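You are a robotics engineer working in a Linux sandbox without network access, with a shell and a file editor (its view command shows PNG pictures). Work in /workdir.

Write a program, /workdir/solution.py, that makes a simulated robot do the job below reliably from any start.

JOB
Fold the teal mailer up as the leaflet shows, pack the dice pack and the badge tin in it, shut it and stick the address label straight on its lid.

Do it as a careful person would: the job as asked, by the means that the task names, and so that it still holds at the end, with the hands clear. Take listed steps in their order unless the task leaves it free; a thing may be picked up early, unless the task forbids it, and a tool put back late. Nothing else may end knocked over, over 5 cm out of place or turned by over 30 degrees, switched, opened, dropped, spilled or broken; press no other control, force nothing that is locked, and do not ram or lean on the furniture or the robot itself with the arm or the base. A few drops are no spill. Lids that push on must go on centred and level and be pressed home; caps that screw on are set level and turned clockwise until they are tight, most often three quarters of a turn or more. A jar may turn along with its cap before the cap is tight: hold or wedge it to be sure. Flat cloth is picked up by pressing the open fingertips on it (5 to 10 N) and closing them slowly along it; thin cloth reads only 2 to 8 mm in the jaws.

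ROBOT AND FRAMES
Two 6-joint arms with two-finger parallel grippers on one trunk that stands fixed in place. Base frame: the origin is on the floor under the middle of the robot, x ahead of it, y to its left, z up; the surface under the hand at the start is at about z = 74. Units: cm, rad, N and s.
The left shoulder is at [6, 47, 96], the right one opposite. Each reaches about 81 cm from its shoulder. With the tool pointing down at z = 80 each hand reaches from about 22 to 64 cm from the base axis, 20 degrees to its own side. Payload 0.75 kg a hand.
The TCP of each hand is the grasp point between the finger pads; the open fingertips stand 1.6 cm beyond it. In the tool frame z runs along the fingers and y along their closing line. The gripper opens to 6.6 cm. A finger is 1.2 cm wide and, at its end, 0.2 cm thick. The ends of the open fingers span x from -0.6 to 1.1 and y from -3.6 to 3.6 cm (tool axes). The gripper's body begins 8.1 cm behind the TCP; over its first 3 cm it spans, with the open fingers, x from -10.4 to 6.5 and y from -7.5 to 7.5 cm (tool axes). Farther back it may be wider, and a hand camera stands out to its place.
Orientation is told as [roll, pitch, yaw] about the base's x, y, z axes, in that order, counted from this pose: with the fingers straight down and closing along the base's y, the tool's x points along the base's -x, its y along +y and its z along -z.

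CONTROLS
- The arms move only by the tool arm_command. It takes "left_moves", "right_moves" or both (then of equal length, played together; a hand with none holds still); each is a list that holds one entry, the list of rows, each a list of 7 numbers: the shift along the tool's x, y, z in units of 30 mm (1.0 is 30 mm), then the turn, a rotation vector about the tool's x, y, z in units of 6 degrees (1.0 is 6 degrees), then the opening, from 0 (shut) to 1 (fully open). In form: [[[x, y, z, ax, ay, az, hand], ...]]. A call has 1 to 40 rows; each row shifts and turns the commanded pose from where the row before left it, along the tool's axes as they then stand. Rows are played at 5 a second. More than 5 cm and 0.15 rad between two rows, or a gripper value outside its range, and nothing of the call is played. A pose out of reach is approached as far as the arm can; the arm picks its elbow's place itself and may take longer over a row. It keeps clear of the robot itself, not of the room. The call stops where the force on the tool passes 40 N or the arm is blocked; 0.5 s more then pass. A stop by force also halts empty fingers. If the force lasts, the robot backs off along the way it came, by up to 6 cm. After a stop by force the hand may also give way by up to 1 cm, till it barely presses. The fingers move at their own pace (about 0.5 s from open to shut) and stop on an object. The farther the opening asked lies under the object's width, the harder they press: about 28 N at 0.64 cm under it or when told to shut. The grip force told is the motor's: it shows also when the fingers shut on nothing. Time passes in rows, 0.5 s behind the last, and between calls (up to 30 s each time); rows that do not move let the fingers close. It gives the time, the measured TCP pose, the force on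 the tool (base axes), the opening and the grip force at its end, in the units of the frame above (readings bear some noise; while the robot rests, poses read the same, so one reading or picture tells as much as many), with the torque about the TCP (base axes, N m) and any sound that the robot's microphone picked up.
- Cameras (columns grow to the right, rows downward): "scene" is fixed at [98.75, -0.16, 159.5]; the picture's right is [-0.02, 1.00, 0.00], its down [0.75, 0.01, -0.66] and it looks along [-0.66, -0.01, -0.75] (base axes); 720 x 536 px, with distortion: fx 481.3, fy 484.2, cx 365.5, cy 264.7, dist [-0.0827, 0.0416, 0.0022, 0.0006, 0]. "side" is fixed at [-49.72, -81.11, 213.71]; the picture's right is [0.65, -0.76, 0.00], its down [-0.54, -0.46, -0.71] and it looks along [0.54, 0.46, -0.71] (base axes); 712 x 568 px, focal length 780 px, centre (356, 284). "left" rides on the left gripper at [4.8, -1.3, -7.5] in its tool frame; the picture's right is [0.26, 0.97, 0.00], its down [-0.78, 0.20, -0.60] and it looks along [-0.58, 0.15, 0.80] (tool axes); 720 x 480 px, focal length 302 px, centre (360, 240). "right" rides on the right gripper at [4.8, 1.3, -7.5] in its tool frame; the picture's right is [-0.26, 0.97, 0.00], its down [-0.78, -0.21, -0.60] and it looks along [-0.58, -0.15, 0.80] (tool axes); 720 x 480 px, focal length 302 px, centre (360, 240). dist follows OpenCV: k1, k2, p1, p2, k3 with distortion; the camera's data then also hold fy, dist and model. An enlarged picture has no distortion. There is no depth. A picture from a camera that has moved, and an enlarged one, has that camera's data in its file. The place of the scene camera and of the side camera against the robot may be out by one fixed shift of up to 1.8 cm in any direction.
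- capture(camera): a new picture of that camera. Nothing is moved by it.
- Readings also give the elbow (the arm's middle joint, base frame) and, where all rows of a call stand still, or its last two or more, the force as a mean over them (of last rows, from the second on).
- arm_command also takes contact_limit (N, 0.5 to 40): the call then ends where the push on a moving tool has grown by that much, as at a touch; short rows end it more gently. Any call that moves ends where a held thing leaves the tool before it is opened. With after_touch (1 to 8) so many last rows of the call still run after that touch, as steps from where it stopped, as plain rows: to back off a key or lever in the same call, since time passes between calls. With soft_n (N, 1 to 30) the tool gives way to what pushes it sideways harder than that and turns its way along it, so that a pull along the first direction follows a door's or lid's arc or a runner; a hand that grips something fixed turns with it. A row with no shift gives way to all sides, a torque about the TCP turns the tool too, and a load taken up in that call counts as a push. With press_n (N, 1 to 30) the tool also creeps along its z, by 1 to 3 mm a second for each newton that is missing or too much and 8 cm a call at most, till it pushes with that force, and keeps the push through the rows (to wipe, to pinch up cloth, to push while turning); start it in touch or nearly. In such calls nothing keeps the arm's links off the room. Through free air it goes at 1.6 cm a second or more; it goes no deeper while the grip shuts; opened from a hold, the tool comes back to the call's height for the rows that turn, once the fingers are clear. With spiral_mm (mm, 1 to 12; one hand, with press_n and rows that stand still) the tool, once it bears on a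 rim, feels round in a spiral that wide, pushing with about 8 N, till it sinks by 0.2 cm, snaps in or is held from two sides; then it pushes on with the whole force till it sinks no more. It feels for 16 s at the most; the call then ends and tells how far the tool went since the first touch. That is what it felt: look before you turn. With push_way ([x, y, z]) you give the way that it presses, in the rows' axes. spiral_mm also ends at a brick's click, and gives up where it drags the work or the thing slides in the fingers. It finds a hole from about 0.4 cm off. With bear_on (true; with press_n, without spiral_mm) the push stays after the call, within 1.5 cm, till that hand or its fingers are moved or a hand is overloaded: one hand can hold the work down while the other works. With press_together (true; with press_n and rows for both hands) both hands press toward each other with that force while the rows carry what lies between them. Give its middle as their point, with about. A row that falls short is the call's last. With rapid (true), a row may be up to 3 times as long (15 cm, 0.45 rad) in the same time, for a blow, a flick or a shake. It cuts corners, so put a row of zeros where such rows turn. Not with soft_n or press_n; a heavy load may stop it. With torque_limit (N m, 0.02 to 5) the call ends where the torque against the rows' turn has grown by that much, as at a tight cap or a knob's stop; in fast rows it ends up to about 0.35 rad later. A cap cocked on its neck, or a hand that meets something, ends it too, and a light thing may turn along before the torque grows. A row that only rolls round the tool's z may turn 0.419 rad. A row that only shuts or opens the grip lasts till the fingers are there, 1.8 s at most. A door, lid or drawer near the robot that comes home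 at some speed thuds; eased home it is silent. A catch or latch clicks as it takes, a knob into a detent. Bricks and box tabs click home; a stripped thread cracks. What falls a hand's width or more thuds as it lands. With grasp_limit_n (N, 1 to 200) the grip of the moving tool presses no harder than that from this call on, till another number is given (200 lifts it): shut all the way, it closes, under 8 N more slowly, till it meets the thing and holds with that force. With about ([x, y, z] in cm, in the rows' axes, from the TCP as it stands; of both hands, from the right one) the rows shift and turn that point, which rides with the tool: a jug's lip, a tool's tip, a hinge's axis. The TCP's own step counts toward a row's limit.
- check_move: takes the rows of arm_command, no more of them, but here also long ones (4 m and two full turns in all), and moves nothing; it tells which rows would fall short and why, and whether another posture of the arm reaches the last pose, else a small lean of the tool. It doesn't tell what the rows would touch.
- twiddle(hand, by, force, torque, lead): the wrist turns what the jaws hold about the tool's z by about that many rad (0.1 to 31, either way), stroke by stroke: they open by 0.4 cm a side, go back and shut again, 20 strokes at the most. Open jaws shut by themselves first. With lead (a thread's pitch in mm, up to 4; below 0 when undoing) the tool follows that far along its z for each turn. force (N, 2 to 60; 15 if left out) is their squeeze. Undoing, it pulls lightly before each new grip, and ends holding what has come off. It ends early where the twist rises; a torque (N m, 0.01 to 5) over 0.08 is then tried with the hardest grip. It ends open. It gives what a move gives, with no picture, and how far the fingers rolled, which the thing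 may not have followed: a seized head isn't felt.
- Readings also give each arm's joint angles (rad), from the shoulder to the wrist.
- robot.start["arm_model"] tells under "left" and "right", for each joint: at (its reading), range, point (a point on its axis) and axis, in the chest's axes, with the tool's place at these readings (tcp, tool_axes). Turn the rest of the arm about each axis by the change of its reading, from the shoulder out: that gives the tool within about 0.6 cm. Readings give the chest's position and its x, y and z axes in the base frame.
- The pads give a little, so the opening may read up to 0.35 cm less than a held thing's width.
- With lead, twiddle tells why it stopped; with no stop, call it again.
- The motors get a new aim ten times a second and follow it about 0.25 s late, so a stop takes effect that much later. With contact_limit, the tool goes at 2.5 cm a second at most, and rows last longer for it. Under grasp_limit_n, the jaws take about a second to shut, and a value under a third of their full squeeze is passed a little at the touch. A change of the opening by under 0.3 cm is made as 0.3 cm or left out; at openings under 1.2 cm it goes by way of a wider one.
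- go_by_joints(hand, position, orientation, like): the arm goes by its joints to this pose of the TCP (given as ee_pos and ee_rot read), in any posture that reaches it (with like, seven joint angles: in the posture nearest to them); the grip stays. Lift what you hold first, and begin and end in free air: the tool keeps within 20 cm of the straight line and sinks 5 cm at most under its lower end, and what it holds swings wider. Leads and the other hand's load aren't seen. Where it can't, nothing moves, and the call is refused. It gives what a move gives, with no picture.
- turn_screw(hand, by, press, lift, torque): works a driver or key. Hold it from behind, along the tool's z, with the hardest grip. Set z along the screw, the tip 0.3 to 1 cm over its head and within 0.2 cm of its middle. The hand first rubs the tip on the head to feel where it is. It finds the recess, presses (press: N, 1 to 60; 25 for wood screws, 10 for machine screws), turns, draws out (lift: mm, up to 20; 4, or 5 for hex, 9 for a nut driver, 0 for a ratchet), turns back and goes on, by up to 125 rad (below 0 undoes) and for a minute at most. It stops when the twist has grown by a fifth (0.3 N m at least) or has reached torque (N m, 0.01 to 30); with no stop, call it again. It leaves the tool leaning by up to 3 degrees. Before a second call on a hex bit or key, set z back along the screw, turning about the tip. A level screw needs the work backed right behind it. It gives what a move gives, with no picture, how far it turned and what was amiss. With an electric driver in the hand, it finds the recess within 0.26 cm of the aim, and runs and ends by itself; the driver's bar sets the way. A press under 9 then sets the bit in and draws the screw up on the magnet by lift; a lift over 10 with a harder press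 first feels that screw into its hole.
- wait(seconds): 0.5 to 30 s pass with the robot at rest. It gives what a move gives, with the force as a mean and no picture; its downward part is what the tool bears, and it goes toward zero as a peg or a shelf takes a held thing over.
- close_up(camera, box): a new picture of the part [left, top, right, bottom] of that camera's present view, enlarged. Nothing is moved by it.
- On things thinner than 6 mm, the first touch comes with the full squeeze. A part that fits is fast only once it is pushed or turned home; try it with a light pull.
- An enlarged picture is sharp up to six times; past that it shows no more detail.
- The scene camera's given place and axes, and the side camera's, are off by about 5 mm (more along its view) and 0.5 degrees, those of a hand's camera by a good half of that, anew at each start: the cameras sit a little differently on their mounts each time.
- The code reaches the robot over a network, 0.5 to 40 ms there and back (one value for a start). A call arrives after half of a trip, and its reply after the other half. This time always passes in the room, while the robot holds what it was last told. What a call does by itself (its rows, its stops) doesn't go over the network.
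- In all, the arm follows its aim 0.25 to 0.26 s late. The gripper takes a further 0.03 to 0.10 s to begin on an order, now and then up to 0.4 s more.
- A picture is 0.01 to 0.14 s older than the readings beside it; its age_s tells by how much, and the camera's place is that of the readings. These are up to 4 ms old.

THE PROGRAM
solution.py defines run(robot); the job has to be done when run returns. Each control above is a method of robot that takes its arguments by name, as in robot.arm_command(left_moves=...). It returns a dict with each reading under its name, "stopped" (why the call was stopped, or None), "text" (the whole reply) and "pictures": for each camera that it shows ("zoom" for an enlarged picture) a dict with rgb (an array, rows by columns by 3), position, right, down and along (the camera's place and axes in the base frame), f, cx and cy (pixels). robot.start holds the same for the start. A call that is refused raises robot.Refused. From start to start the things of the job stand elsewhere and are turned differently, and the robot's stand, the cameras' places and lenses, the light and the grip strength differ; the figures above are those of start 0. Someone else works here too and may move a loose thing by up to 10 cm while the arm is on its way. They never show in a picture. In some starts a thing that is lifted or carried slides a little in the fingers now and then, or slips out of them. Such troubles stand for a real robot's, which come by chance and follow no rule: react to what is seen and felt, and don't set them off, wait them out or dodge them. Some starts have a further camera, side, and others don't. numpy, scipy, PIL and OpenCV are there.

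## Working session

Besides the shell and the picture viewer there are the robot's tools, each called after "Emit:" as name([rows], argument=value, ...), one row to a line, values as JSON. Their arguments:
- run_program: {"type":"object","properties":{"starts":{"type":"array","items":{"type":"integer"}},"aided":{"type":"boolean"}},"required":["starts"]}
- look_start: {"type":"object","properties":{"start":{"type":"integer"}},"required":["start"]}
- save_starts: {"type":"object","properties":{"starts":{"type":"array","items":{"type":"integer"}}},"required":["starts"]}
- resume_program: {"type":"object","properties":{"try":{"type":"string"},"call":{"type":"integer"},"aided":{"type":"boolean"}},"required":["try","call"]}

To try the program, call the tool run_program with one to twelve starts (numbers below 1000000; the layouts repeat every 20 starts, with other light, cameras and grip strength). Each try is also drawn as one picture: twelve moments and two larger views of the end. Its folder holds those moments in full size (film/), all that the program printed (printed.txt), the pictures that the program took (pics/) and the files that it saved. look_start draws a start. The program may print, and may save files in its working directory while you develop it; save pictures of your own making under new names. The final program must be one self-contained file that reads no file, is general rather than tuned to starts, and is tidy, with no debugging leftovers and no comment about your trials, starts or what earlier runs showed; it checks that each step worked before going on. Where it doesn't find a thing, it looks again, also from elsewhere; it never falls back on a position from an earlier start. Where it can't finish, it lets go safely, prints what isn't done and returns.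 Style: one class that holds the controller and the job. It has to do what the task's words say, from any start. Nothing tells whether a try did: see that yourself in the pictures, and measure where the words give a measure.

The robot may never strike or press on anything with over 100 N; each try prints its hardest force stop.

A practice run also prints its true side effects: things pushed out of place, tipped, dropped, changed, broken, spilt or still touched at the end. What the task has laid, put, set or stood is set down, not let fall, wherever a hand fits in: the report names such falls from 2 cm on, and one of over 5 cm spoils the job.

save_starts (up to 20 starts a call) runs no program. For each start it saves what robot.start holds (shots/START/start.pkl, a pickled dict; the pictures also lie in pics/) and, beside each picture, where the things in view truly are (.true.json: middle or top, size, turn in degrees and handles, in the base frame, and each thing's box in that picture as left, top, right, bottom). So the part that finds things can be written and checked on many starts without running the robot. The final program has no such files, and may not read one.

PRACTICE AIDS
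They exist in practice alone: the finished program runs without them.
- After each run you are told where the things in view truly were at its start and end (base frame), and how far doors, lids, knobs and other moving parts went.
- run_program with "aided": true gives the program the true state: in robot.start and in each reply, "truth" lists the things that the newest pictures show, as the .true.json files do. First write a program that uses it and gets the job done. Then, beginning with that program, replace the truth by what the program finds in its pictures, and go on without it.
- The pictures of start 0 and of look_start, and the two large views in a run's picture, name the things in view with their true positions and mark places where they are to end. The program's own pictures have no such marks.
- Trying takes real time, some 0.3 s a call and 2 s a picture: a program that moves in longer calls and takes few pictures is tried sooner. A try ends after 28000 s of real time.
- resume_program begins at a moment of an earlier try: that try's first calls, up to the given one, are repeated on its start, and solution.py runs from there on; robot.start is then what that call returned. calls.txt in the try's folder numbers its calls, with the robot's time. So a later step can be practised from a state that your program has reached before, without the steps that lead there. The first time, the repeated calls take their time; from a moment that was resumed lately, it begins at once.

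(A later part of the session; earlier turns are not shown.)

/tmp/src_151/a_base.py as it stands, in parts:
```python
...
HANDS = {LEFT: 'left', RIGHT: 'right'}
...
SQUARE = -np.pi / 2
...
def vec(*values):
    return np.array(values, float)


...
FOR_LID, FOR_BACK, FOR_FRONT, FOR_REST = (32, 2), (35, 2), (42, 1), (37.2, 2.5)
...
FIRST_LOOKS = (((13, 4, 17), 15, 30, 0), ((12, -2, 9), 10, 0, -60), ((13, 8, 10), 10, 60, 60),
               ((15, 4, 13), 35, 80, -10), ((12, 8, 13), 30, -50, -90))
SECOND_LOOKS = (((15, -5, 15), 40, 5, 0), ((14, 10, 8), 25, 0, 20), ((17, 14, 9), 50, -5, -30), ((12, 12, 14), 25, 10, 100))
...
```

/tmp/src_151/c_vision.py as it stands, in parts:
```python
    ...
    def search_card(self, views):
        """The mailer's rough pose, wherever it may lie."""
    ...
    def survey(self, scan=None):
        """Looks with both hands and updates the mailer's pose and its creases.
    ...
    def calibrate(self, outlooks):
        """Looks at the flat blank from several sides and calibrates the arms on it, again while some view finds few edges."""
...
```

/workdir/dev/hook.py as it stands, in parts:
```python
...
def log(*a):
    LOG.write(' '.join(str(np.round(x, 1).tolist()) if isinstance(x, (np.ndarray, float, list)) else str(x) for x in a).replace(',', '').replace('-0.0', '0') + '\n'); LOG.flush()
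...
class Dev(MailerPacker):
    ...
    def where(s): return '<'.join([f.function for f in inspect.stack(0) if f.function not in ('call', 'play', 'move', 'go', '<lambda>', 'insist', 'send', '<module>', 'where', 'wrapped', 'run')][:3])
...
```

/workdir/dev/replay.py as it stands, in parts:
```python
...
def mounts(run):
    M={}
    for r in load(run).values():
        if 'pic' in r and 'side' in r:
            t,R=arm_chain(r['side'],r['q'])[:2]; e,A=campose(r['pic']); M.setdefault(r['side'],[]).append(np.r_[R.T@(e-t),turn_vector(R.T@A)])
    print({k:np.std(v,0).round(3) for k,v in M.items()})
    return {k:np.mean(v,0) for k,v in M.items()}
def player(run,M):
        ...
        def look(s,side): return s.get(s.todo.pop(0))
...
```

```bash
cd /workdir && sed -n 1590,1704p solution.py; ls runs/151_start243; cat dev/m
```

```text
    # The job

    def find_mailer(self):
        self.park()
        self.box = self.search_card([self.look(side) for side in HANDS])
        self.insist(lambda: self.calibrate(FIRST_LOOKS), lambda: self.sightings)

    def square_up(self):
        self.lay(FOR_LID, lambda: self.drag(FOR_LID, 11.5, 2.5))
        self.insist(lambda: self.calibrate(SECOND_LOOKS), lambda: len(self.sightings) > 1)

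    def fold_back(self):
        def next_step():
            if self.folds['back'] < 54:
                return self.raise_back()
            return self.set_back() if self.lies_at(FOR_BACK, 1.8) else self.drag(FOR_BACK, 16, -2.5)

        self.insist(next_step, lambda: self.folds['back'] > 87,
                    {'back': (0, 110), 'lid': (-4, 28), 'left back ear': (-60, 10), 'right back ear': (-60, 10)}, tries=12)

    def fold_front(self):
        self.lay(FOR_FRONT, lambda: self.drag(FOR_FRONT, 16, -2.5))
        self.insist(self.raise_front, lambda: self.folds['front'] > 10, {'front': (0, 40), 'left front ear': (0, 40)}, tries=6)
        self.insist(self.set_front, lambda: self.folds['front'] > 85,
                    {'front': (0, 110), 'left front ear': (-60, 20), 'right front ear': (-60, 20)})

    def fold_ears_in(self, side):
        ears = {f'{HANDS[side]} {wall} ear': (-70, 110) for wall in ('front', 'back')}
        self.bring(side, FOR_SIDE[side])
        self.insist(lambda: self.fold_ears(side), lambda: all(self.folds[ear] > 75 for ear in ears), ears)

    def fold_side(self, side):
        outer, top, inner = (f'{HANDS[side]} {name}' for name in ('outer wall', 'wall top', 'inner wall'))
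        heels = cycle((3 * (side == RIGHT), 0))
        self.insist(lambda: self.pry_side(side, next(heels)), lambda: self.folds[outer] > 7, {outer: (0, 40)}, tries=6)
        self.insist(lambda: self.raise_side(side), lambda: self.folds[outer] > 35, {outer: (0, 80)})
        if side == RIGHT:
            self.bring(side, FOR_REST)
        self.insist(lambda: self.crease_side(side), lambda: self.folds[top] + self.folds[inner] > 25,
                    {top: (0, 70), outer: (30, 70)})

    def lock_side(self, side):
        outer, top, inner = (f'{HANDS[side]} {name}' for name in ('outer wall', 'wall top', 'inner wall'))
        self.clicked = False
        self.insist(lambda: self.roll_side(side), lambda: self.clicked and self.folds[outer] > 82,
                    {outer: (38, 94), top: (30, 94), inner: (2, 110)})
        self.locked |= {name for name in NAMES if name.startswith(HANDS[side]) and 'wing' not in name}
        self.folds.update(dict.fromkeys(self.locked, 90))
        self.unpinch(-side)

    def pack_things(self):
        for name, x in ((TIN, 3.3), (DICE, -3.3)):
            self.insist(lambda: self.pack(name, x), lambda: self.is_packed(name), tries=6)

    def fold_wings(self):
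        self.outlook = HIGH_OUTLOOK
        for side in HANDS:
            name = HANDS[side] + ' wing'
            self.insist(lambda: self.fold_wing(side), lambda: self.folds[name] > 87, {name: (0, 110), 'lid': (-10, 18)})

    def shut(self):
        def next_step():
            if self.folds['lid'] > 22:
                return self.press_lid() if self.folds['lid'] > 66 else self.reopen()
            if not self.lies_at(FOR_REST, 2.2):
                return self.put_back()
            return self.crease_tuck() if self.folds['tuck'] < 25 else self.shut_lid(next(levers))

        levers = cycle((3.9, 3.4, 4.4))
        self.insist(next_step, lambda: self.folds['lid'] > 76 and self.mismatch < .2, {'lid': (-10, 94), 'tuck': (-46, 90)}, tries=14)

    def stick_label(self):
        self.insist(self.lay_label, lambda: self.labelled, tries=3)
        self.rub_label()
        self.survey()
        middle, Q = self.see_label(LABEL, 0)
        if np.linalg.norm(middle - LABEL_SPOT) > 1.5 or abs(Q[1, 0]) > .1:
            raise RuntimeError('the label sits askew')

    def stages(self):
        return [('finding the mailer', self.find_mailer),
                ('making room', self.make_room),
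                ('laying the mailer square', self.square_up),
                ('folding the back wall', self.fold_back),
                ('folding the front wall', self.fold_front),
                ('folding the left ears', lambda: self.fold_ears_in(LEFT)),
                ('raising the left wall', lambda: self.fold_side(LEFT)),
                ('locking the left wall', lambda: self.lock_side(LEFT)),
                ('folding the right ears', lambda: self.fold_ears_in(RIGHT)),
                ('raising the right wall', lambda: self.fold_side(RIGHT)),
                ('locking the right wall', lambda: self.lock_side(RIGHT)),
                ('packing', self.pack_things),
                ('folding the wings', self.fold_wings),
                ('shutting the lid', self.shut),
                ('sticking the label on', self.stick_label)]

    def run(self):
        stages = self.stages()
        for i, (_, stage) in enumerate(stages):
            try:
                stage()
            except RuntimeError as trouble:
                print(f"Not done: {', '.join(name for name, _ in stages[i:])} ({trouble}).")
                break
        else:
            print('The mailer is folded, packed, shut and labelled.')
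        try:
            self.withdraw()
        except RuntimeError as trouble:
            print(f'The hands are not parked ({trouble}).')


def run(robot):
    MailerPacker(robot).run()
calls.txt
film
film.png
pics
printed.txt
solution.py
#!/usr/bin/env python3
import sys,glob,cv2,numpy as np,os
# usage: m run cols scale [crop=x0,y0,x1,y1] names...
d=sorted(glob.glob('/workdir/runs/*'))[-1] if sys.argv[1]=='.' else glob.glob(f'/workdir/runs/{sys.argv[1]}*')[0]
cols=int(sys.argv[2]); w=int(sys.argv[3]); args=sys.argv[4:]; crop=None
if args[0].startswith('crop='): crop=list(map(int,args.pop(0)[5:].split(',')))
a=[]
for n in args:
    for f in sorted(glob.glob(f'{d}/{n}*.png' if '/' in n else f'{d}/pics/{n}*.png')):
        im=cv2.imread(f)
        if crop: im=im[crop[1]:crop[3],crop[0]:crop[2]]
        hh=a[0].shape[0] if a else int(w*im.shape[0]/im.shape[1])
        im=cv2.resize(im,(w,hh),interpolation=cv2.INTER_AREA if w<im.shape[1] else cv2.INTER_CUBIC); cv2.putText(im,os.path.basename(f)[:-4],(3,14),0,.5,(0,0,255),1); a.append(im)
while len(a)%cols: a.append(a[0]*0)
cv2.imwrite('/workdir/v/a.png',np.vstack([np.hstack(a[i:i+cols]) for i in range(0,len(a),cols)]))
```

```bash
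cd /workdir && dev/m 151_start243 4 400 003 004 007 008 014 015 025 026 050 051 053 054 056 057 060 061 065 066 069 070; cat > /tmp/r243.py <<'E'
import sys,base64; sys.path.insert(0,'/workdir/dev')
from replay import *
M=mounts('138_start215'); o=player('151_start243',M)
o.todo=[3,4,7,8,10,11,14,15,17,18,21,22,25,26]
o.box=o.search_card([o.look(s) for s in HANDS]); print(o.box*[1,1,57.3]); o.calibrate(FIRST_LOOKS); o.survey(); print(o.box*[1,1,57.3],o.mismatch)
for k in HANDS: print(np.degrees(o.cal[k][:6]).round(1),o.cal[k][6:12].round(2))
o.box=vec(*FOR_LID,SQUARE); o.todo=[50,51,53,54,56,57,60,61,65,66,69,70]
o.survey(); print(o.box*[1,1,57.3],o.mismatch); o.calibrate(SECOND_LOOKS);print(o.box*[1,1,57.3]); o.survey(); print(o.box*[1,1,57.3],o.mismatch)
for k in HANDS: print(np.degrees(o.cal[k][:6]).round(1),o.cal[k][6:12].round(2))
E
python3 /tmp/r243.py
```

```text
{-1: array([0.033, 0.038, 0.026, 0.001, 0.001, 0.001]), 1: array([0.034, 0.028, 0.015, 0.001, 0.002, 0.002])}
[ 28.           1.         -69.95162953]
[ 28.81286885   1.08053822 -71.7165782 ] 0.026052104208416832
[-0.1 -0.  -0.   1.  -1.3  1.5] [-0.06  0.1  -0.02  0.2   0.01 -0.28]
[-1.  -0.1 -0.1  2.8  0.1  1.1] [ 0.06 -0.1  -0.02 -0.05  0.09 -0.13]
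[ 32.17006748   1.864166   -85.1160916 ] 0.02895752895752896
[ 32.26712634   1.85930444 -85.15684989]
[ 32.25794629   1.88128245 -85.13699082] 0.027833001988071572
[-0.1  0.1 -0.2  1.  -1.3  1.5] [-0.06  0.19 -0.02  0.2   0.02 -0.29]
[-0.9  0.2 -0.4  2.8  0.1  1.1] [ 0.06 -0.19  0.08 -0.05  0.1  -0.13]
```

View /workdir/v/a.png

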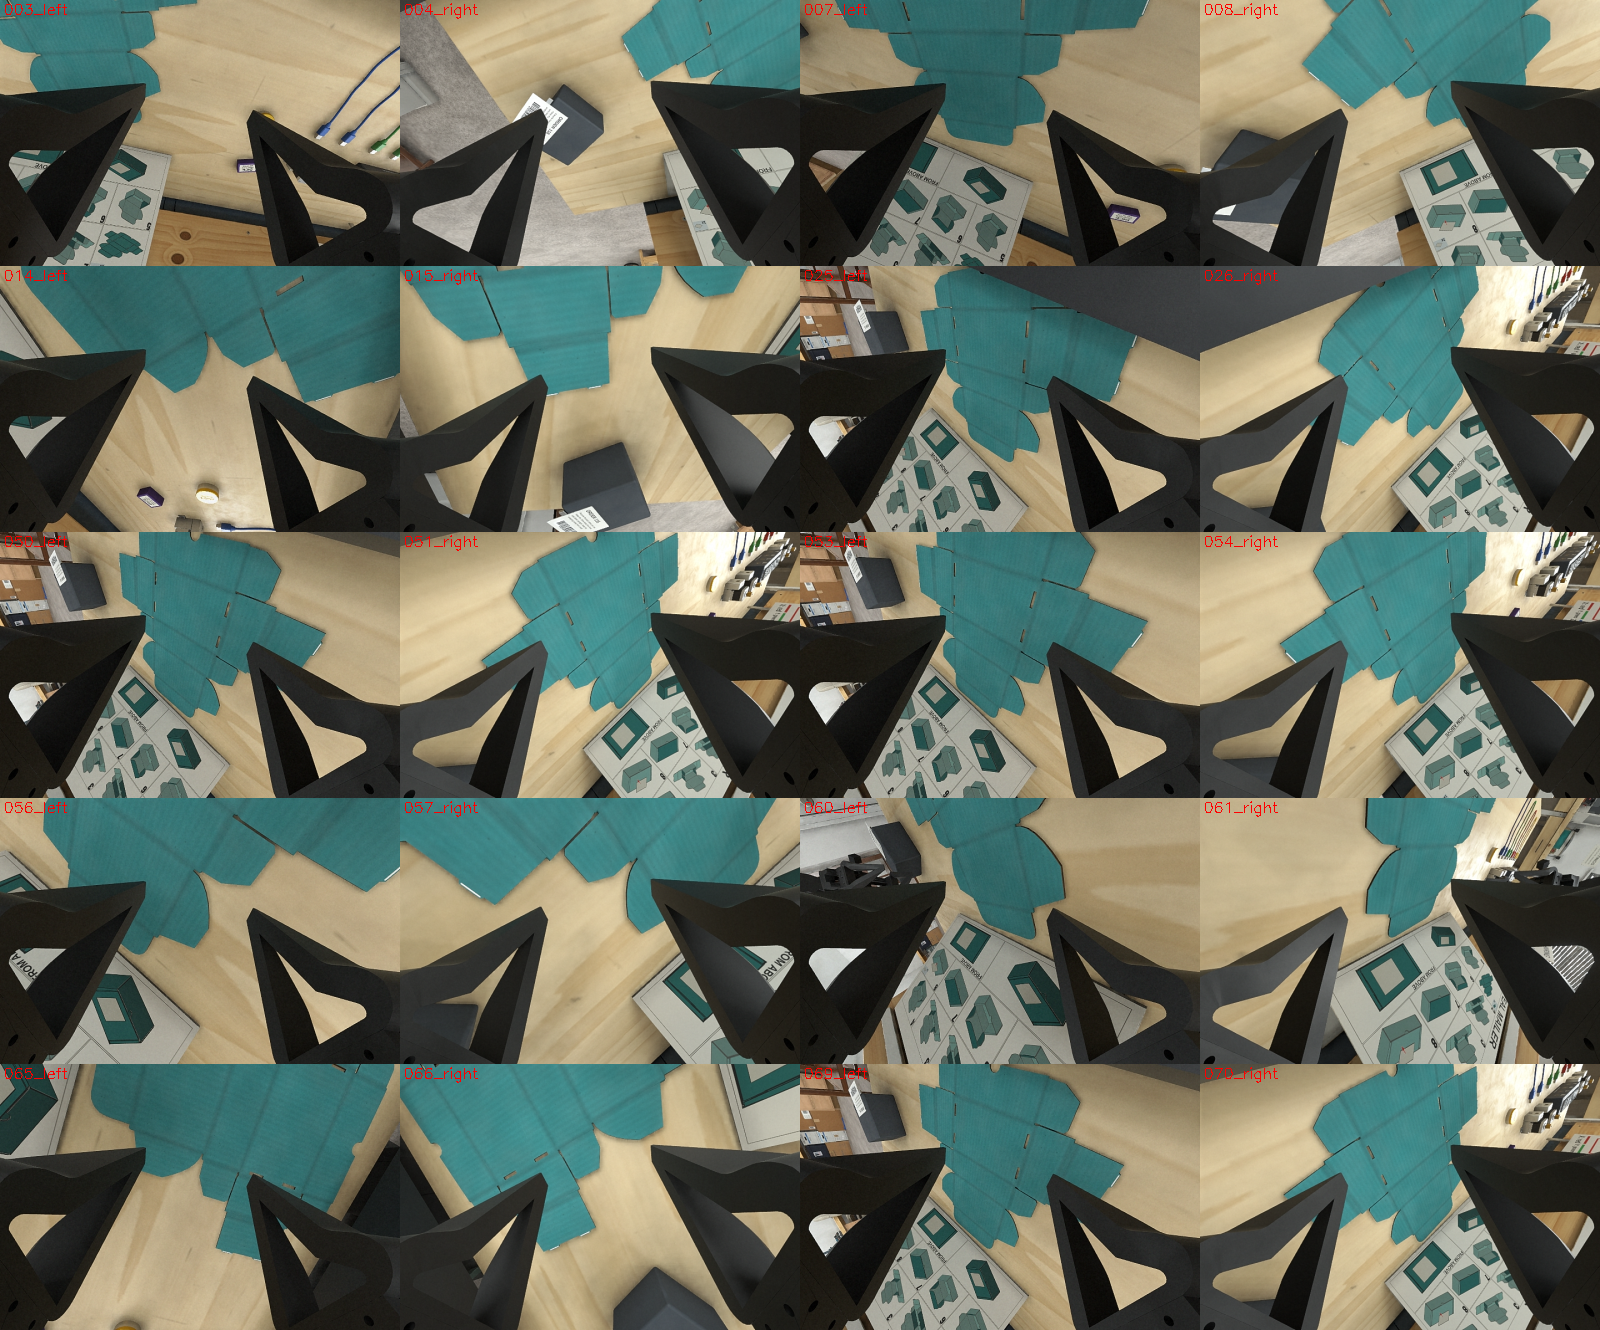

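```bash
cd /workdir && cat dev/hook.py; dev/m 151_start243 4 400 film/0
```

```text
# ---- development wrapper (never in the final build)
import base64, copy, pickle, time, traceback, inspect
LOG = open('log.txt', 'w')
def log(*a):
    LOG.write(' '.join(str(np.round(x, 1).tolist()) if isinstance(x, (np.ndarray, float, list)) else str(x) for x in a).replace(',', '').replace('-0.0', '0') + '\n'); LOG.flush()
print = lambda *a: log('PRINT', *[str(x)[:90] for x in a])
def short(n): return ''.join(w[0] for w in {'front': 'front wall', 'back': 'back wall', 'tuck': 'tuck flap'}.get(n, n.replace(' wing', ' lid wing')).split())
AB = {short(n): n for n in NAMES[1:]}
KEEP = ('balance', 'labelled', 'outlook', 'locked', 'box', 'folds', 'places', 'clicked', 'cal', 'sense', 'finger', 'sent', 'aim', 'push', 'jaw', 'gauge', 'T', 'TF', 'shown')
class Dev(MailerPacker):
    n = 0; gauge = None; fmax = 0
    def __init__(s, robot):
        s.T = {}; s.TF = {}; s.shown = {}; s.rec = []; s.marks = {}; s.pics = 0; s.t0 = time.process_time()
        super().__init__(robot)
        if STATE:
            s.__dict__.update(pickle.loads(base64.b64decode(STATE))); s.sightings = [1, 2]
    def state(s): return copy.deepcopy({k: getattr(s, k) for k in KEEP} | {'n': s.n})
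    def where(s): return '<'.join([f.function for f in inspect.stack(0) if f.function not in ('call', 'play', 'move', 'go', '<lambda>', 'insist', 'send', '<module>', 'where', 'wrapped', 'run')][:3])
    def call(s, name, **a):
        r = super().call(name, **a); s.n += 1
        for t in r.get('truth', []):
            s.T[t['name']] = t
            if 'now' in t: s.TF[AB.get(''.join(w[0] for w in t['name'][12:].split()), t['name'])] = t['now']
        if 'click' in r['text']: log(s.n, 'CLICK', s.where())
        elif 'heard' in r['text']: log(s.n, [l for l in r['text'].split('\n') if 'heard' in l], s.where())
        if r['stopped']: log(s.n, 'STOP', r['stopped'][11:75], s.where())
        s.rec.append(dict(n=s.n, name=name, where=s.where(), t=s.reading['clock'], w=[s.width(k) for k in HANDS], F=[s.reading[h + '_ft_force'] for h in HANDS.values()], tip=[s.tip(k) for k in HANDS], goal=[s.goal(k)[0] for k in HANDS]))
        return r
    def play(s, steps):
        names = {f.function for f in inspect.stack(0)}
        if not PEEK or PEEK[0] not in names or names & {'swing', 'leave', 'press_strip', 'pin', 'steady'}: return super().play(steps)
        n = PEEK[1]
        for i in range(0, max(map(len, steps.values())), n):
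            part = {k: p[i:i + n] for k, p in steps.items() if p[i:i + n]}; old = dict(s.TF); super().play(part); m = s.n
            for cam in PEEK[2:]: s.call('capture', camera=cam)
            log(m, *[x for k in part for x in ('LR'[k > 0], s.tip(k), s.tip(k) - s.goal(k)[0], '%.2f' % s.width(k), vec(*s.reading[HANDS[k] + '_ft_force']).round().astype(int))], *['%s=%.0f' % (short(k), v) for k, v in s.TF.items() if abs(v - old.get(k, 0)) > 1.5], s.label_truth())
    def label_truth(s, always=0):
        t, b = s.T.get(LABEL), s.true_box()
        if not always and 'label' not in PEEK[0] or t is None: return ''
        o, B = box_frame(b); return vec(*(B.T @ (t['centre'] - o) - LABEL_SPOT), (t['yaw'] - np.degrees(b[2]) + 90) % 180 - 90)
    def true_box(s):
        m = s.T.get('teal mailer')
        return None if m is None else vec(*m['centre'][:2], np.radians(m['yaw']))
    def look(s, side):
        v = super().look(side)
        s.rec[-1].update(locked=set(s.locked), side=side, q=v['q'], cal=copy.deepcopy(s.cal), box=s.box.copy(), folds=dict(s.folds), TF=dict(s.TF), T=copy.deepcopy({k: t for k, t in s.T.items() if 'now' not in t}), gauge=s.gauge)
        return v
    def fit_arms(s, sightings):
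        g = super().fit_arms(sightings); b = s.true_box()
        if b is not None: s.gauge = s.box - b
        log(s.n, 'cal agree %.2f' % g, 'edges', [int(v['edges'][4].sum()) for v in sightings[-1][1]], 'box', s.box * [1, 1, 57.3], 'gauge', None if b is None else s.gauge * [1, 1, 57.3])
        if VERBOSE:
            for k in HANDS: log('   ', np.degrees(s.cal[k][:6]), s.cal[k][6:12] * 10, np.degrees(s.cal[k][12:]))
        return g
    def fit_card(s, views, *a):
        r = super().fit_card(views, *a); s.quality = (int(r[2].sum()), int(100 * r[2].sum() / max(1, len(r[2]))), int(100 * s.outline_error(views, r[0], r[1]))); return r
    def survey(s, scan=None):
        try: super().survey(scan)
        finally:
            s.marks['s%d' % s.n] = s.state()
            s.rec[-1].update(scan=scan, after=(s.box.copy(), dict(s.folds))); b = s.true_box()
            out = []
            for k, v in s.folds.items():
                t = s.TF.get(k, np.nan if b is None else 0); old = s.shown.get(k, (0, 0))
                if k in (scan or {}) or abs(v - old[0]) > 5 or abs(t - old[1]) > 5: out.append('%s %.0f/%.0f' % (short(k), v, t)); s.shown[k] = (v, t)
            log(s.n, s.rec[-3]['where'].split('<')[-1][:12] if len(s.rec) > 2 else '', s.box * [1, 1, 57.3] if b is None or s.gauge is None else (s.box - b - s.gauge) * [1, 1, 57.3], *s.quality, '|', *out)
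    def find_thing(s, view, name, floor):
        met, p = super().find_thing(view, name, floor); t = s.T.get(name); s.rec[-1].update(thing=name, floor=floor)
        e = '' if p is None else p * [1, 1, 57.3] if t is None or s.gauge is None else vec(*(p[:2] - t['centre'][:2] - s.gauge[:2]), 0 if name == TIN else (np.degrees(p[2]) - t['yaw'] + 90) % 180 - 90)
        log(s.n, ' ', name.split()[-1], 'met %.2f' % met, e); return met, p
    def see_label(s, *a):
        m, Q = super().see_label(*a); log(s.n, 'label off', (m - LABEL_SPOT)[:2], float(np.degrees(Q[1, 0])), 'true', s.label_truth(1)); return m, Q
    def sight_tuck(s):
        b, f = s.box.copy(), dict(s.folds); super().sight_tuck()
        log(s.n, 'sight', (s.box - b) * [1, 1, 57.3], s.quality, 'lid %.0f>%.0f/%.0f tuck %.0f>%.0f/%.0f' % tuple(x for k in ('lid', 'tuck') for x in (f[k], s.folds[k], s.TF.get(k, np.nan))))
    def curl_tuck(s, lever):
        ok = super().curl_tuck(lever); log(s.n, 'curled', lever, ok, s.TF.get('lid'), s.TF.get('tuck')); return ok
    def clutter(s, spot):
        c = super().clutter(spot); log(s.n, 'clutter', spot, '%.3f' % c); return c
    def stages(s):
        def wrap(i, name, f):
            def wrapped():
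                s.marks[i] = s.state(); log(f'== {i} {name} @{s.n} t={s.reading["clock"]:.0f} cpu={time.process_time() - s.t0:.0f}')
                f()
            return name, wrapped
        return [wrap(i, *st) for i, st in enumerate(super().stages())][FIRST:LAST + 1]
    def withdraw(s):
        s.marks.setdefault('w%d' % s.n, s.state()); s.marks.setdefault(LAST + 1, s.state()); super().withdraw()
def run(robot):
    d = Dev(robot)
    try: d.run()
    except Exception: log('EXC', traceback.format_exc()[-700:])
    finally:
        log('END', d.n, 't', d.reading['clock']); pickle.dump(dict(rec=d.rec, marks=d.marks), open('rec.pkl', 'wb'))
```

```bash
cd /workdir && python3 - <<'E'
import re
p='dev/hook.py'; s=open(p).read()
s=s.replace("""        if r['stopped']: log(""","""        if 'out of reach' in r['text']: log(s.n, 'REACH', s.where(), r['text'][:900])
        if r['stopped']: log(""")
open(p,'w').write(s)
E
cat > dev/x1try.py <<'E'
_insist=Dev.insist
Dev.insist=lambda s,step,done,scan=None,tries=4: _insist(s,step,done,scan,min(tries,2))
E
X=x1try dev/mk 0 3
```

```text
(no output)
```

Emit:
run_program(starts=[243], aided=true)

```text
start 243: the program ran to its end; ended at 223 s after 95 calls; force stops 0; side effects: none; picture: runs/152_start243/film.png
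truly, at the start (base frame, cm): teal mailer middle [28.5, 1.1, 74.1], turned -72.0 degrees; dice pack middle [57.3, 46.5, 74.9], turned -69.0 degrees; teal mailer inside top [28.9, 1.2, 74.3], turned -72.0 degrees; badge tin middle [42.8, 43.5, 74.8], turned -7.0 degrees; address label middle [38.6, -39.0, 81.5], turned -59.0 degrees; teal mailer left lid wing middle [41.0, 16.1, 74.1], turned to 0.0 degrees (shut 90.0, open 0.0); teal mailer right outer wall middle [32.4, -10.6, 74.1], turned to -0.0 degrees (shut 90.0, open 0.0); teal mailer left back ear middle [32.8, 14.5, 74.1], turned to 0.0 degrees (shut 90.0, open 0.0); teal mailer right back ear middle [39.9, -7.1, 74.1], turned to 0.0 degrees (shut 90.0, open 0.0); teal mailer right wall top middle [33.4, -13.7, 74.1], turned to 0.0 degrees (shut 90.0, open 0.0); teal mailer back wall middle [36.5, 3.7, 74.1], turned to -0.0 degrees (shut 90.0, open 0.0); teal mailer right inner wall middle [34.4, -16.8, 74.1], turned to 0.0 degrees (shut 90.0, open 0.0); teal mailer right front ear middle [24.3, -12.3, 74.1], turned to -0.0 degrees (shut 90.0, open 0.0); teal mailer left inner wall middle [22.6, 19.0, 74.1], turned to 0.0 degrees (shut 90.0, open 0.0); teal mailer right lid wing middle [47.5, -3.5, 74.1], turned to 0.0 degrees (shut 90.0, open 0.0); teal mailer left wall top middle [23.6, 15.9, 74.1], turned to 0.0 degrees (shut 90.0, open 0.0)
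truly, at the end (base frame, cm): teal mailer middle [34.4, 2.0, 74.2], turned -89.0 degrees; dice pack middle [57.3, 46.5, 74.9], turned -69.0 degrees; teal mailer inside top [34.8, 2.0, 74.3], turned -89.0 degrees; badge tin middle [42.8, 43.5, 74.8], turned -7.0 degrees; address label middle [38.6, -39.0, 81.5], turned -59.0 degrees; teal mailer left lid wing middle [45.3, 12.5, 83.8], turned to 2.7 degrees (shut 90.0, open 0.0); teal mailer left inner wall middle [34.2, 20.8, 74.2], turned to 0.6 degrees (shut 90.0, open 0.0); label feeder middle [42.8, -36.5, 77.7], turned -59.0 degrees; teal mailer left wall top middle [34.2, 17.6, 74.2], turned to -0.5 degrees (shut 90.0, open 0.0); teal mailer right inner wall middle [34.7, -16.8, 74.2], turned to 0.4 degrees (shut 90.0, open 0.0); teal mailer right lid wing middle [45.7, -8.2, 83.8], turned to 0.4 degrees (shut 90.0, open 0.0); teal mailer left back ear middle [41.1, 13.4, 76.6], turned to 0.1 degrees (shut 90.0, open 0.0); teal mailer left outer wall middle [34.3, 14.3, 74.2], turned to 0.1 degrees (shut 90.0, open 0.0); teal mailer right wall top middle [34.6, -13.6, 74.2], turned to -0.4 degrees (shut 90.0, open 0.0); teal mailer left front ear middle [26.1, 13.2, 74.2], turned to 0.1 degrees (shut 90.0, open 0.0); teal mailer right outer wall middle [34.6, -10.3, 74.2], turned to 0.0 degrees (shut 90.0, open 0.0)
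truly, parts that move: teal mailer left lid wing turns from 90 (shut) to 0 (open) degrees: 0 at the start, -5 to 39.7 on the way, 2.7 at the end; teal mailer right outer wall turns from 90 (shut) to 0 (open) degrees: -0 at the start, -3.2 to 0.5 on the way, 0 at the end; teal mailer left back ear turns from 90 (shut) to 0 (open) degrees: 0 at the start, 0 to 0.2 on the way, 0.1 at the end; teal mailer right back ear turns from 90 (shut) to 0 (open) degrees: 0 at the start, 0 to 0.2 on the way, 0.2 at the end; teal mailer right wall top turns from 90 (shut) to 0 (open) degrees: 0 at the start, -0.7 to 1.5 on the way, -0.4 at the end; teal mailer back wall turns from 90 (shut) to 0 (open) degrees: -0 at the start, -0.1 to 59.2 on the way, 59.2 at the end; teal mailer right inner wall turns from 90 (shut) to 0 (open) degrees: 0 at the start, 0 to 2.3 on the way, 0.4 at the end; teal mailer right front ear turns from 90 (shut) to 0 (open) degrees: -0 at the start, -0 to 0.2 on the way, 0.2 at the end
```

```bash
cd /workdir && cat runs/152*/log.txt; cat dev/rd; cat dev/reach.py
```

```text
== 0 finding the mailer @0 t=0 cpu=0
19 cal agree 0.91 edges [183 145 157 185 110 117 132 102 141 160] box [28.7 1.2 -71.7] gauge [0.2 0.1 0.3]
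22 calibrate [0.0 0.1 0.3] 387 97 2 |
== 1 making room @22 t=40 cpu=10
24   pack met 0.75 [0.5 -0.3 -3.2]
24   side met 0.54 [57.0 46.0 107.8]
24   end met 0.00 
26   pack met 0.97 [0.3 -0.4 -0.1]
26   side met 0.59 [57.0 46.0 109.8]
26   end met 0.51 [56.4 46.5 119.5]
28   tin met 0.95 [0.3 -0.1 0.0]
30   tin met 0.96 [0.2 -0.2 0.0]
== 2 laying the mailer square @31 t=55 cpu=11
42 drag [0 0.1 0.2] 478 96 3 |
55 cal agree 0.91 edges [241 189 121 111 163 161 140 124] box [32.2 1.8 -85.8] gauge [0.3 0.0 0.2]
58 calibrate [-0.1 0 0.1] 471 95 2 |
== 3 folding the back wall @58 t=109 cpu=24
82 raise_back [-0.1 0 0.0] 343 95 3 | bw 63/47 l 2/1 lbe -2/0 rbe -0/0
89 drag [0 -0.1 -0.6] 363 94 3 | bw 61/47 l -1/1 lbe -2/0 rbe -1/0
PRINT Not done: folding the back wall (repeating the step did not help).
END 95 t 222.7
#!/usr/bin/env python3
# rd run a b : readings
import pickle,numpy as np,sys,glob
d=sorted(glob.glob('/workdir/runs/*'))[-1] if sys.argv[1]=='.' else glob.glob(f'/workdir/runs/{sys.argv[1]}*')[0]
f=lambda v,p=1:' '.join('%.*f'%(p,x) for x in np.ravel(v))
for x in pickle.load(open(d+'/rec.pkl','rb'))['rec']:
    if int(sys.argv[2])<=x['n']<=int(sys.argv[3]) and x['name']!='capture':
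        print(x['n'],x['where'].split('<')[0][:11],round(x['t']),*[f"| {'LR'[i]} w{x['w'][i]:.2f} F {f(x['F'][i],0)} @ {f(x['tip'][i])} e {f(x['tip'][i]-x['goal'][i])}" for i in (0,1) if len(sys.argv)<5 or 'LR'[i] in sys.argv[4]])
import glob,sys
exec(''.join(open(f).read() for f in sorted(glob.glob('/workdir/src/*.py'))))
class R_:
    Refused=KeyError
    start={h+k:v for h in HANDS.values() for k,v in(('_ee_pos',[30,0,100]),('_ee_rot',[0,0,0]),('_width',6.),('_joint angles',[0]*7))}
class D(MailerPacker):
    gap=99; low=99
    def call(s,name,**k): return dict(stopped=None,text='')
    def joints(s,side): return s.aim.get(side,np.zeros(6))
    def width(s,side): return 4.
    def look(s,side): return {}
    def find_thing(s,v,name,floor): return 1,s.P.copy()
    def see_label(s,name,h): return LABEL_SPOT.copy(),np.eye(3)
    def play(s,steps):
        for side,p in steps.items():
            for q,jaw,push,f in p:
                tcp,R=s.true_pose(side,q,s.cal[side]); x,_,z=(tcp+HAND_CORNERS@R.T).T
                s.gap=min(s.gap,np.maximum(x-18,z-83.3).min()); s.low=min(s.low,abs(q[4]))
            s.aim[side],s.jaw[side],s.push[side],s.finger[side]=p[-1]
def fresh():
    d=D(R_); d.box=vec(*FOR_REST,SQUARE); d.stand_by(*HANDS); d.gap=d.low=99; return d
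if sys.argv[1]=='label':
    for y in (-30,-38,-46,-54,-62):
        row=[]
        for x in (30,33,38,46,54,59,62):
            c=''
            for yaw in (-130,-120,-105,-90,-75,-60,-50):
                d=fresh(); d.P=vec(x,y,np.radians(yaw)); d.places[LABEL]=d.P
                try: d.lay_label(); c+='g' if d.gap<.5 else 's' if d.low<.08 else '.'
                except RuntimeError as e: c+='X' if 'reach' in str(e) else '?'
            row.append(c)
        print(y,*row)
else:
    for y in (18,30,46,60):
        row=[]
        for x in (18,21,25,45,66,70,74):
            c=''
            for name,yaw in [(TIN,0)]+[(DICE,a) for a in (0,45,90,135)]:
                d=fresh(); d.P=vec(x,y,np.radians(yaw)); d.places[name]=d.P
                try: d.pick(name); c+='g' if d.gap<.5 else 's' if d.low<.08 else '.'
                except RuntimeError as e: c+='X' if 'reach' in str(e) else '?'
            row.append(c)
        print(y,*row)
```

```bash
cd /workdir && dev/rd 152 58 90; dev/m 152_start243 4 400 film/0 film/1; ls runs/152*/film
```

```text
59 swing 113 | L w6.60 F 7 -4 -4 @ -15.5 -5.8 16.1 e -0.0 -0.0 0.1 | R w0.00 F -13 -9 1 @ 8.0 13.8 7.6 e 0.0 -0.2 0.1
60 pin 116 | L w6.60 F 6 -5 -4 @ -15.6 -5.9 16.0 e -0.0 -0.1 0.0 | R w0.00 F 1 6 24 @ 3.9 15.7 0.4 e -0.1 -0.3 0.0
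61 swing 119 | L w4.60 F -13 8 0 @ -14.6 17.4 7.0 e 0.1 -0.2 0.0 | R w0.00 F 2 7 25 @ 3.9 15.7 0.3 e -0.1 -0.3 -0.0
62 pry 122 | L w4.76 F -16 20 6 @ -13.0 17.2 -0.0 e 0.3 -0.4 -0.1 | R w0.00 F 1 5 26 @ 4.0 15.7 0.3 e -0.0 -0.3 -0.0
63 pry 123 | L w4.74 F -10 16 13 @ -13.0 17.2 -0.1 e 0.2 -0.4 -0.1 | R w0.00 F 3 6 25 @ 4.1 15.8 0.3 e 0.1 -0.2 -0.1
64 pry 125 | L w4.60 F 14 -9 -6 @ -14.7 17.7 5.1 e -0.0 0.1 0.1 | R w0.00 F 2 4 26 @ 4.1 15.8 0.3 e 0.1 -0.2 0.0
65 swing 133 | L w2.60 F -10 3 3 @ -14.8 19.4 6.2 e 0.2 0.1 0.2 | R w0.00 F 1 5 26 @ 4.1 15.8 0.3 e 0.1 -0.2 -0.0
66 scoop 138 | L w0.18 F -5 2 5 @ -10.5 18.0 2.3 e 0.1 0.0 0.1 | R w0.00 F 2 5 27 @ 4.2 15.7 0.2 e 0.2 -0.3 -0.1
67 unpin 140 | L w0.18 F -6 2 7 @ -10.6 18.1 2.3 e -0.0 0.1 -0.0 | R w0.00 F 16 12 -5 @ 8.1 14.2 7.5 e 0.1 0.2 0.2
68 swing 147 | L w0.18 F -4 2 6 @ -10.5 18.1 2.3 e 0.0 0.1 0.1 | R w0.00 F 10 8 -8 @ 7.9 -5.5 7.7 e -0.1 0.1 0.2
69 pin 150 | L w0.18 F -3 2 5 @ -10.6 18.1 2.3 e 0.0 0.1 0.0 | R w0.00 F -5 -4 28 @ 4.0 -3.7 0.6 e 0.0 -0.1 0.3
70 raise_back 155 | L w0.18 F -9 4 4 @ -11.5 11.8 10.8 e -0.2 0.1 -0.3 | R w0.00 F -3 -2 28 @ 4.0 -3.6 0.6 e 0.0 -0.0 0.3
71 unpin 157 | L w0.18 F -7 3 4 @ -11.4 11.7 10.9 e -0.0 0.1 -0.2 | R w0.00 F 7 9 -8 @ 7.9 -5.4 7.5 e -0.1 0.2 0.1
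72 swing 164 | L w0.18 F -4 2 3 @ -11.4 11.8 10.9 e -0.0 0.2 -0.2 | R w0.00 F 8 7 -6 @ 21.7 -2.0 7.5 e -0.1 -0.0 0.0
73 pin 167 | L w0.18 F -3 2 2 @ -11.3 11.7 10.9 e 0.0 0.0 -0.2 | R w0.00 F -7 -3 19 @ 17.8 -0.2 0.3 e -0.0 -0.2 0.0
74 raise_back 170 | L w0.18 F 1 5 9 @ -11.4 -2.2 10.3 e -0.0 0.5 0.5 | R w0.00 F -6 -3 20 @ 17.8 -0.1 0.3 e 0.0 -0.1 -0.0
75 wait 175 | L w0.18 F -0 4 8 @ -11.4 -2.4 10.2 e -0.0 0.4 0.4 | R w0.00 F -4 -2 22 @ 17.8 -0.2 0.3 e 0.0 -0.2 -0.0
76 raise_back 179 | L w0.18 F 10 -1 -10 @ -11.3 7.7 12.4 e 0.0 0.1 -0.1 | R w0.00 F -4 -2 22 @ 17.8 -0.2 0.3 e 0.0 -0.2 -0.0
77 leave 182 | L w3.31 F 9 -1 -8 @ -18.8 0.9 15.0 e 0.2 0.2 0.2 | R w0.00 F -4 -2 22 @ 17.8 -0.2 0.3 e -0.0 -0.2 0.0
78 swing 187 | L w6.60 F 9 -7 -4 @ -15.3 -5.9 16.2 e 0.2 -0.0 0.2 | R w0.00 F -3 -1 21 @ 17.8 -0.2 0.3 e -0.0 -0.2 0.0
79 unpin 190 | L w6.60 F 8 -6 -3 @ -15.3 -5.9 16.2 e 0.2 -0.0 0.2 | R w0.00 F 8 7 -6 @ 21.8 -2.2 7.5 e 0.0 -0.2 0.1
80 swing 192 | L w6.60 F 8 -6 -2 @ -15.4 -5.9 16.2 e 0.1 -0.1 0.2 | R w6.60 F 9 8 -2 @ 14.4 -8.2 15.8 e 0.0 -0.1 -0.2
83 swing 199 | L w0.00 F -7 7 1 @ -16.0 -2.4 8.0 e -0.0 0.1 -0.0 | R w0.00 F -8 -8 0 @ 16.2 -2.7 8.1 e 0.2 -0.2 0.1
84 drag 200 | L w0.00 F 3 -5 7 @ -15.8 -2.6 0.3 e 0.2 -0.1 -0.1 | R w0.00 F -1 -1 10 @ 16.3 -2.6 0.3 e 0.3 -0.1 -0.0
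85 drag 202 | L w0.00 F -10 5 11 @ -16.1 2.5 0.3 e -0.0 0.2 -0.1 | R w0.00 F -13 -7 14 @ 16.1 -0.3 0.3 e 0.2 -0.2 -0.1
86 drag 205 | L w0.00 F 9 -7 -5 @ -17.4 -3.4 8.3 e 0.3 0.2 -0.0 | R w0.00 F 8 10 -5 @ 18.4 -3.6 8.6 e 0.1 -0.0 0.2
87 swing 207 | L w6.60 F 8 -6 -2 @ -14.9 -7.0 16.0 e 0.1 -0.0 0.0 | R w6.60 F 9 7 -3 @ 15.1 -7.2 16.0 e 0.1 -0.2 -0.0
90 jump 212 | L w6.60 F 1 -2 -6 @ -15.3 -6.8 15.8 e -0.3 -0.3 -0.3 | R w6.60 F 6 6 -2 @ 14.9 -7.1 16.0 e 0.1 -0.2 0.0
00_0s.png
01_16s.png
02_40s.png
03_55s.png
04_66s.png
05_81s.png
06_116s.png
07_133s.png
08_150s.png
09_175s.png
10_199s.png
11_223s.png
```

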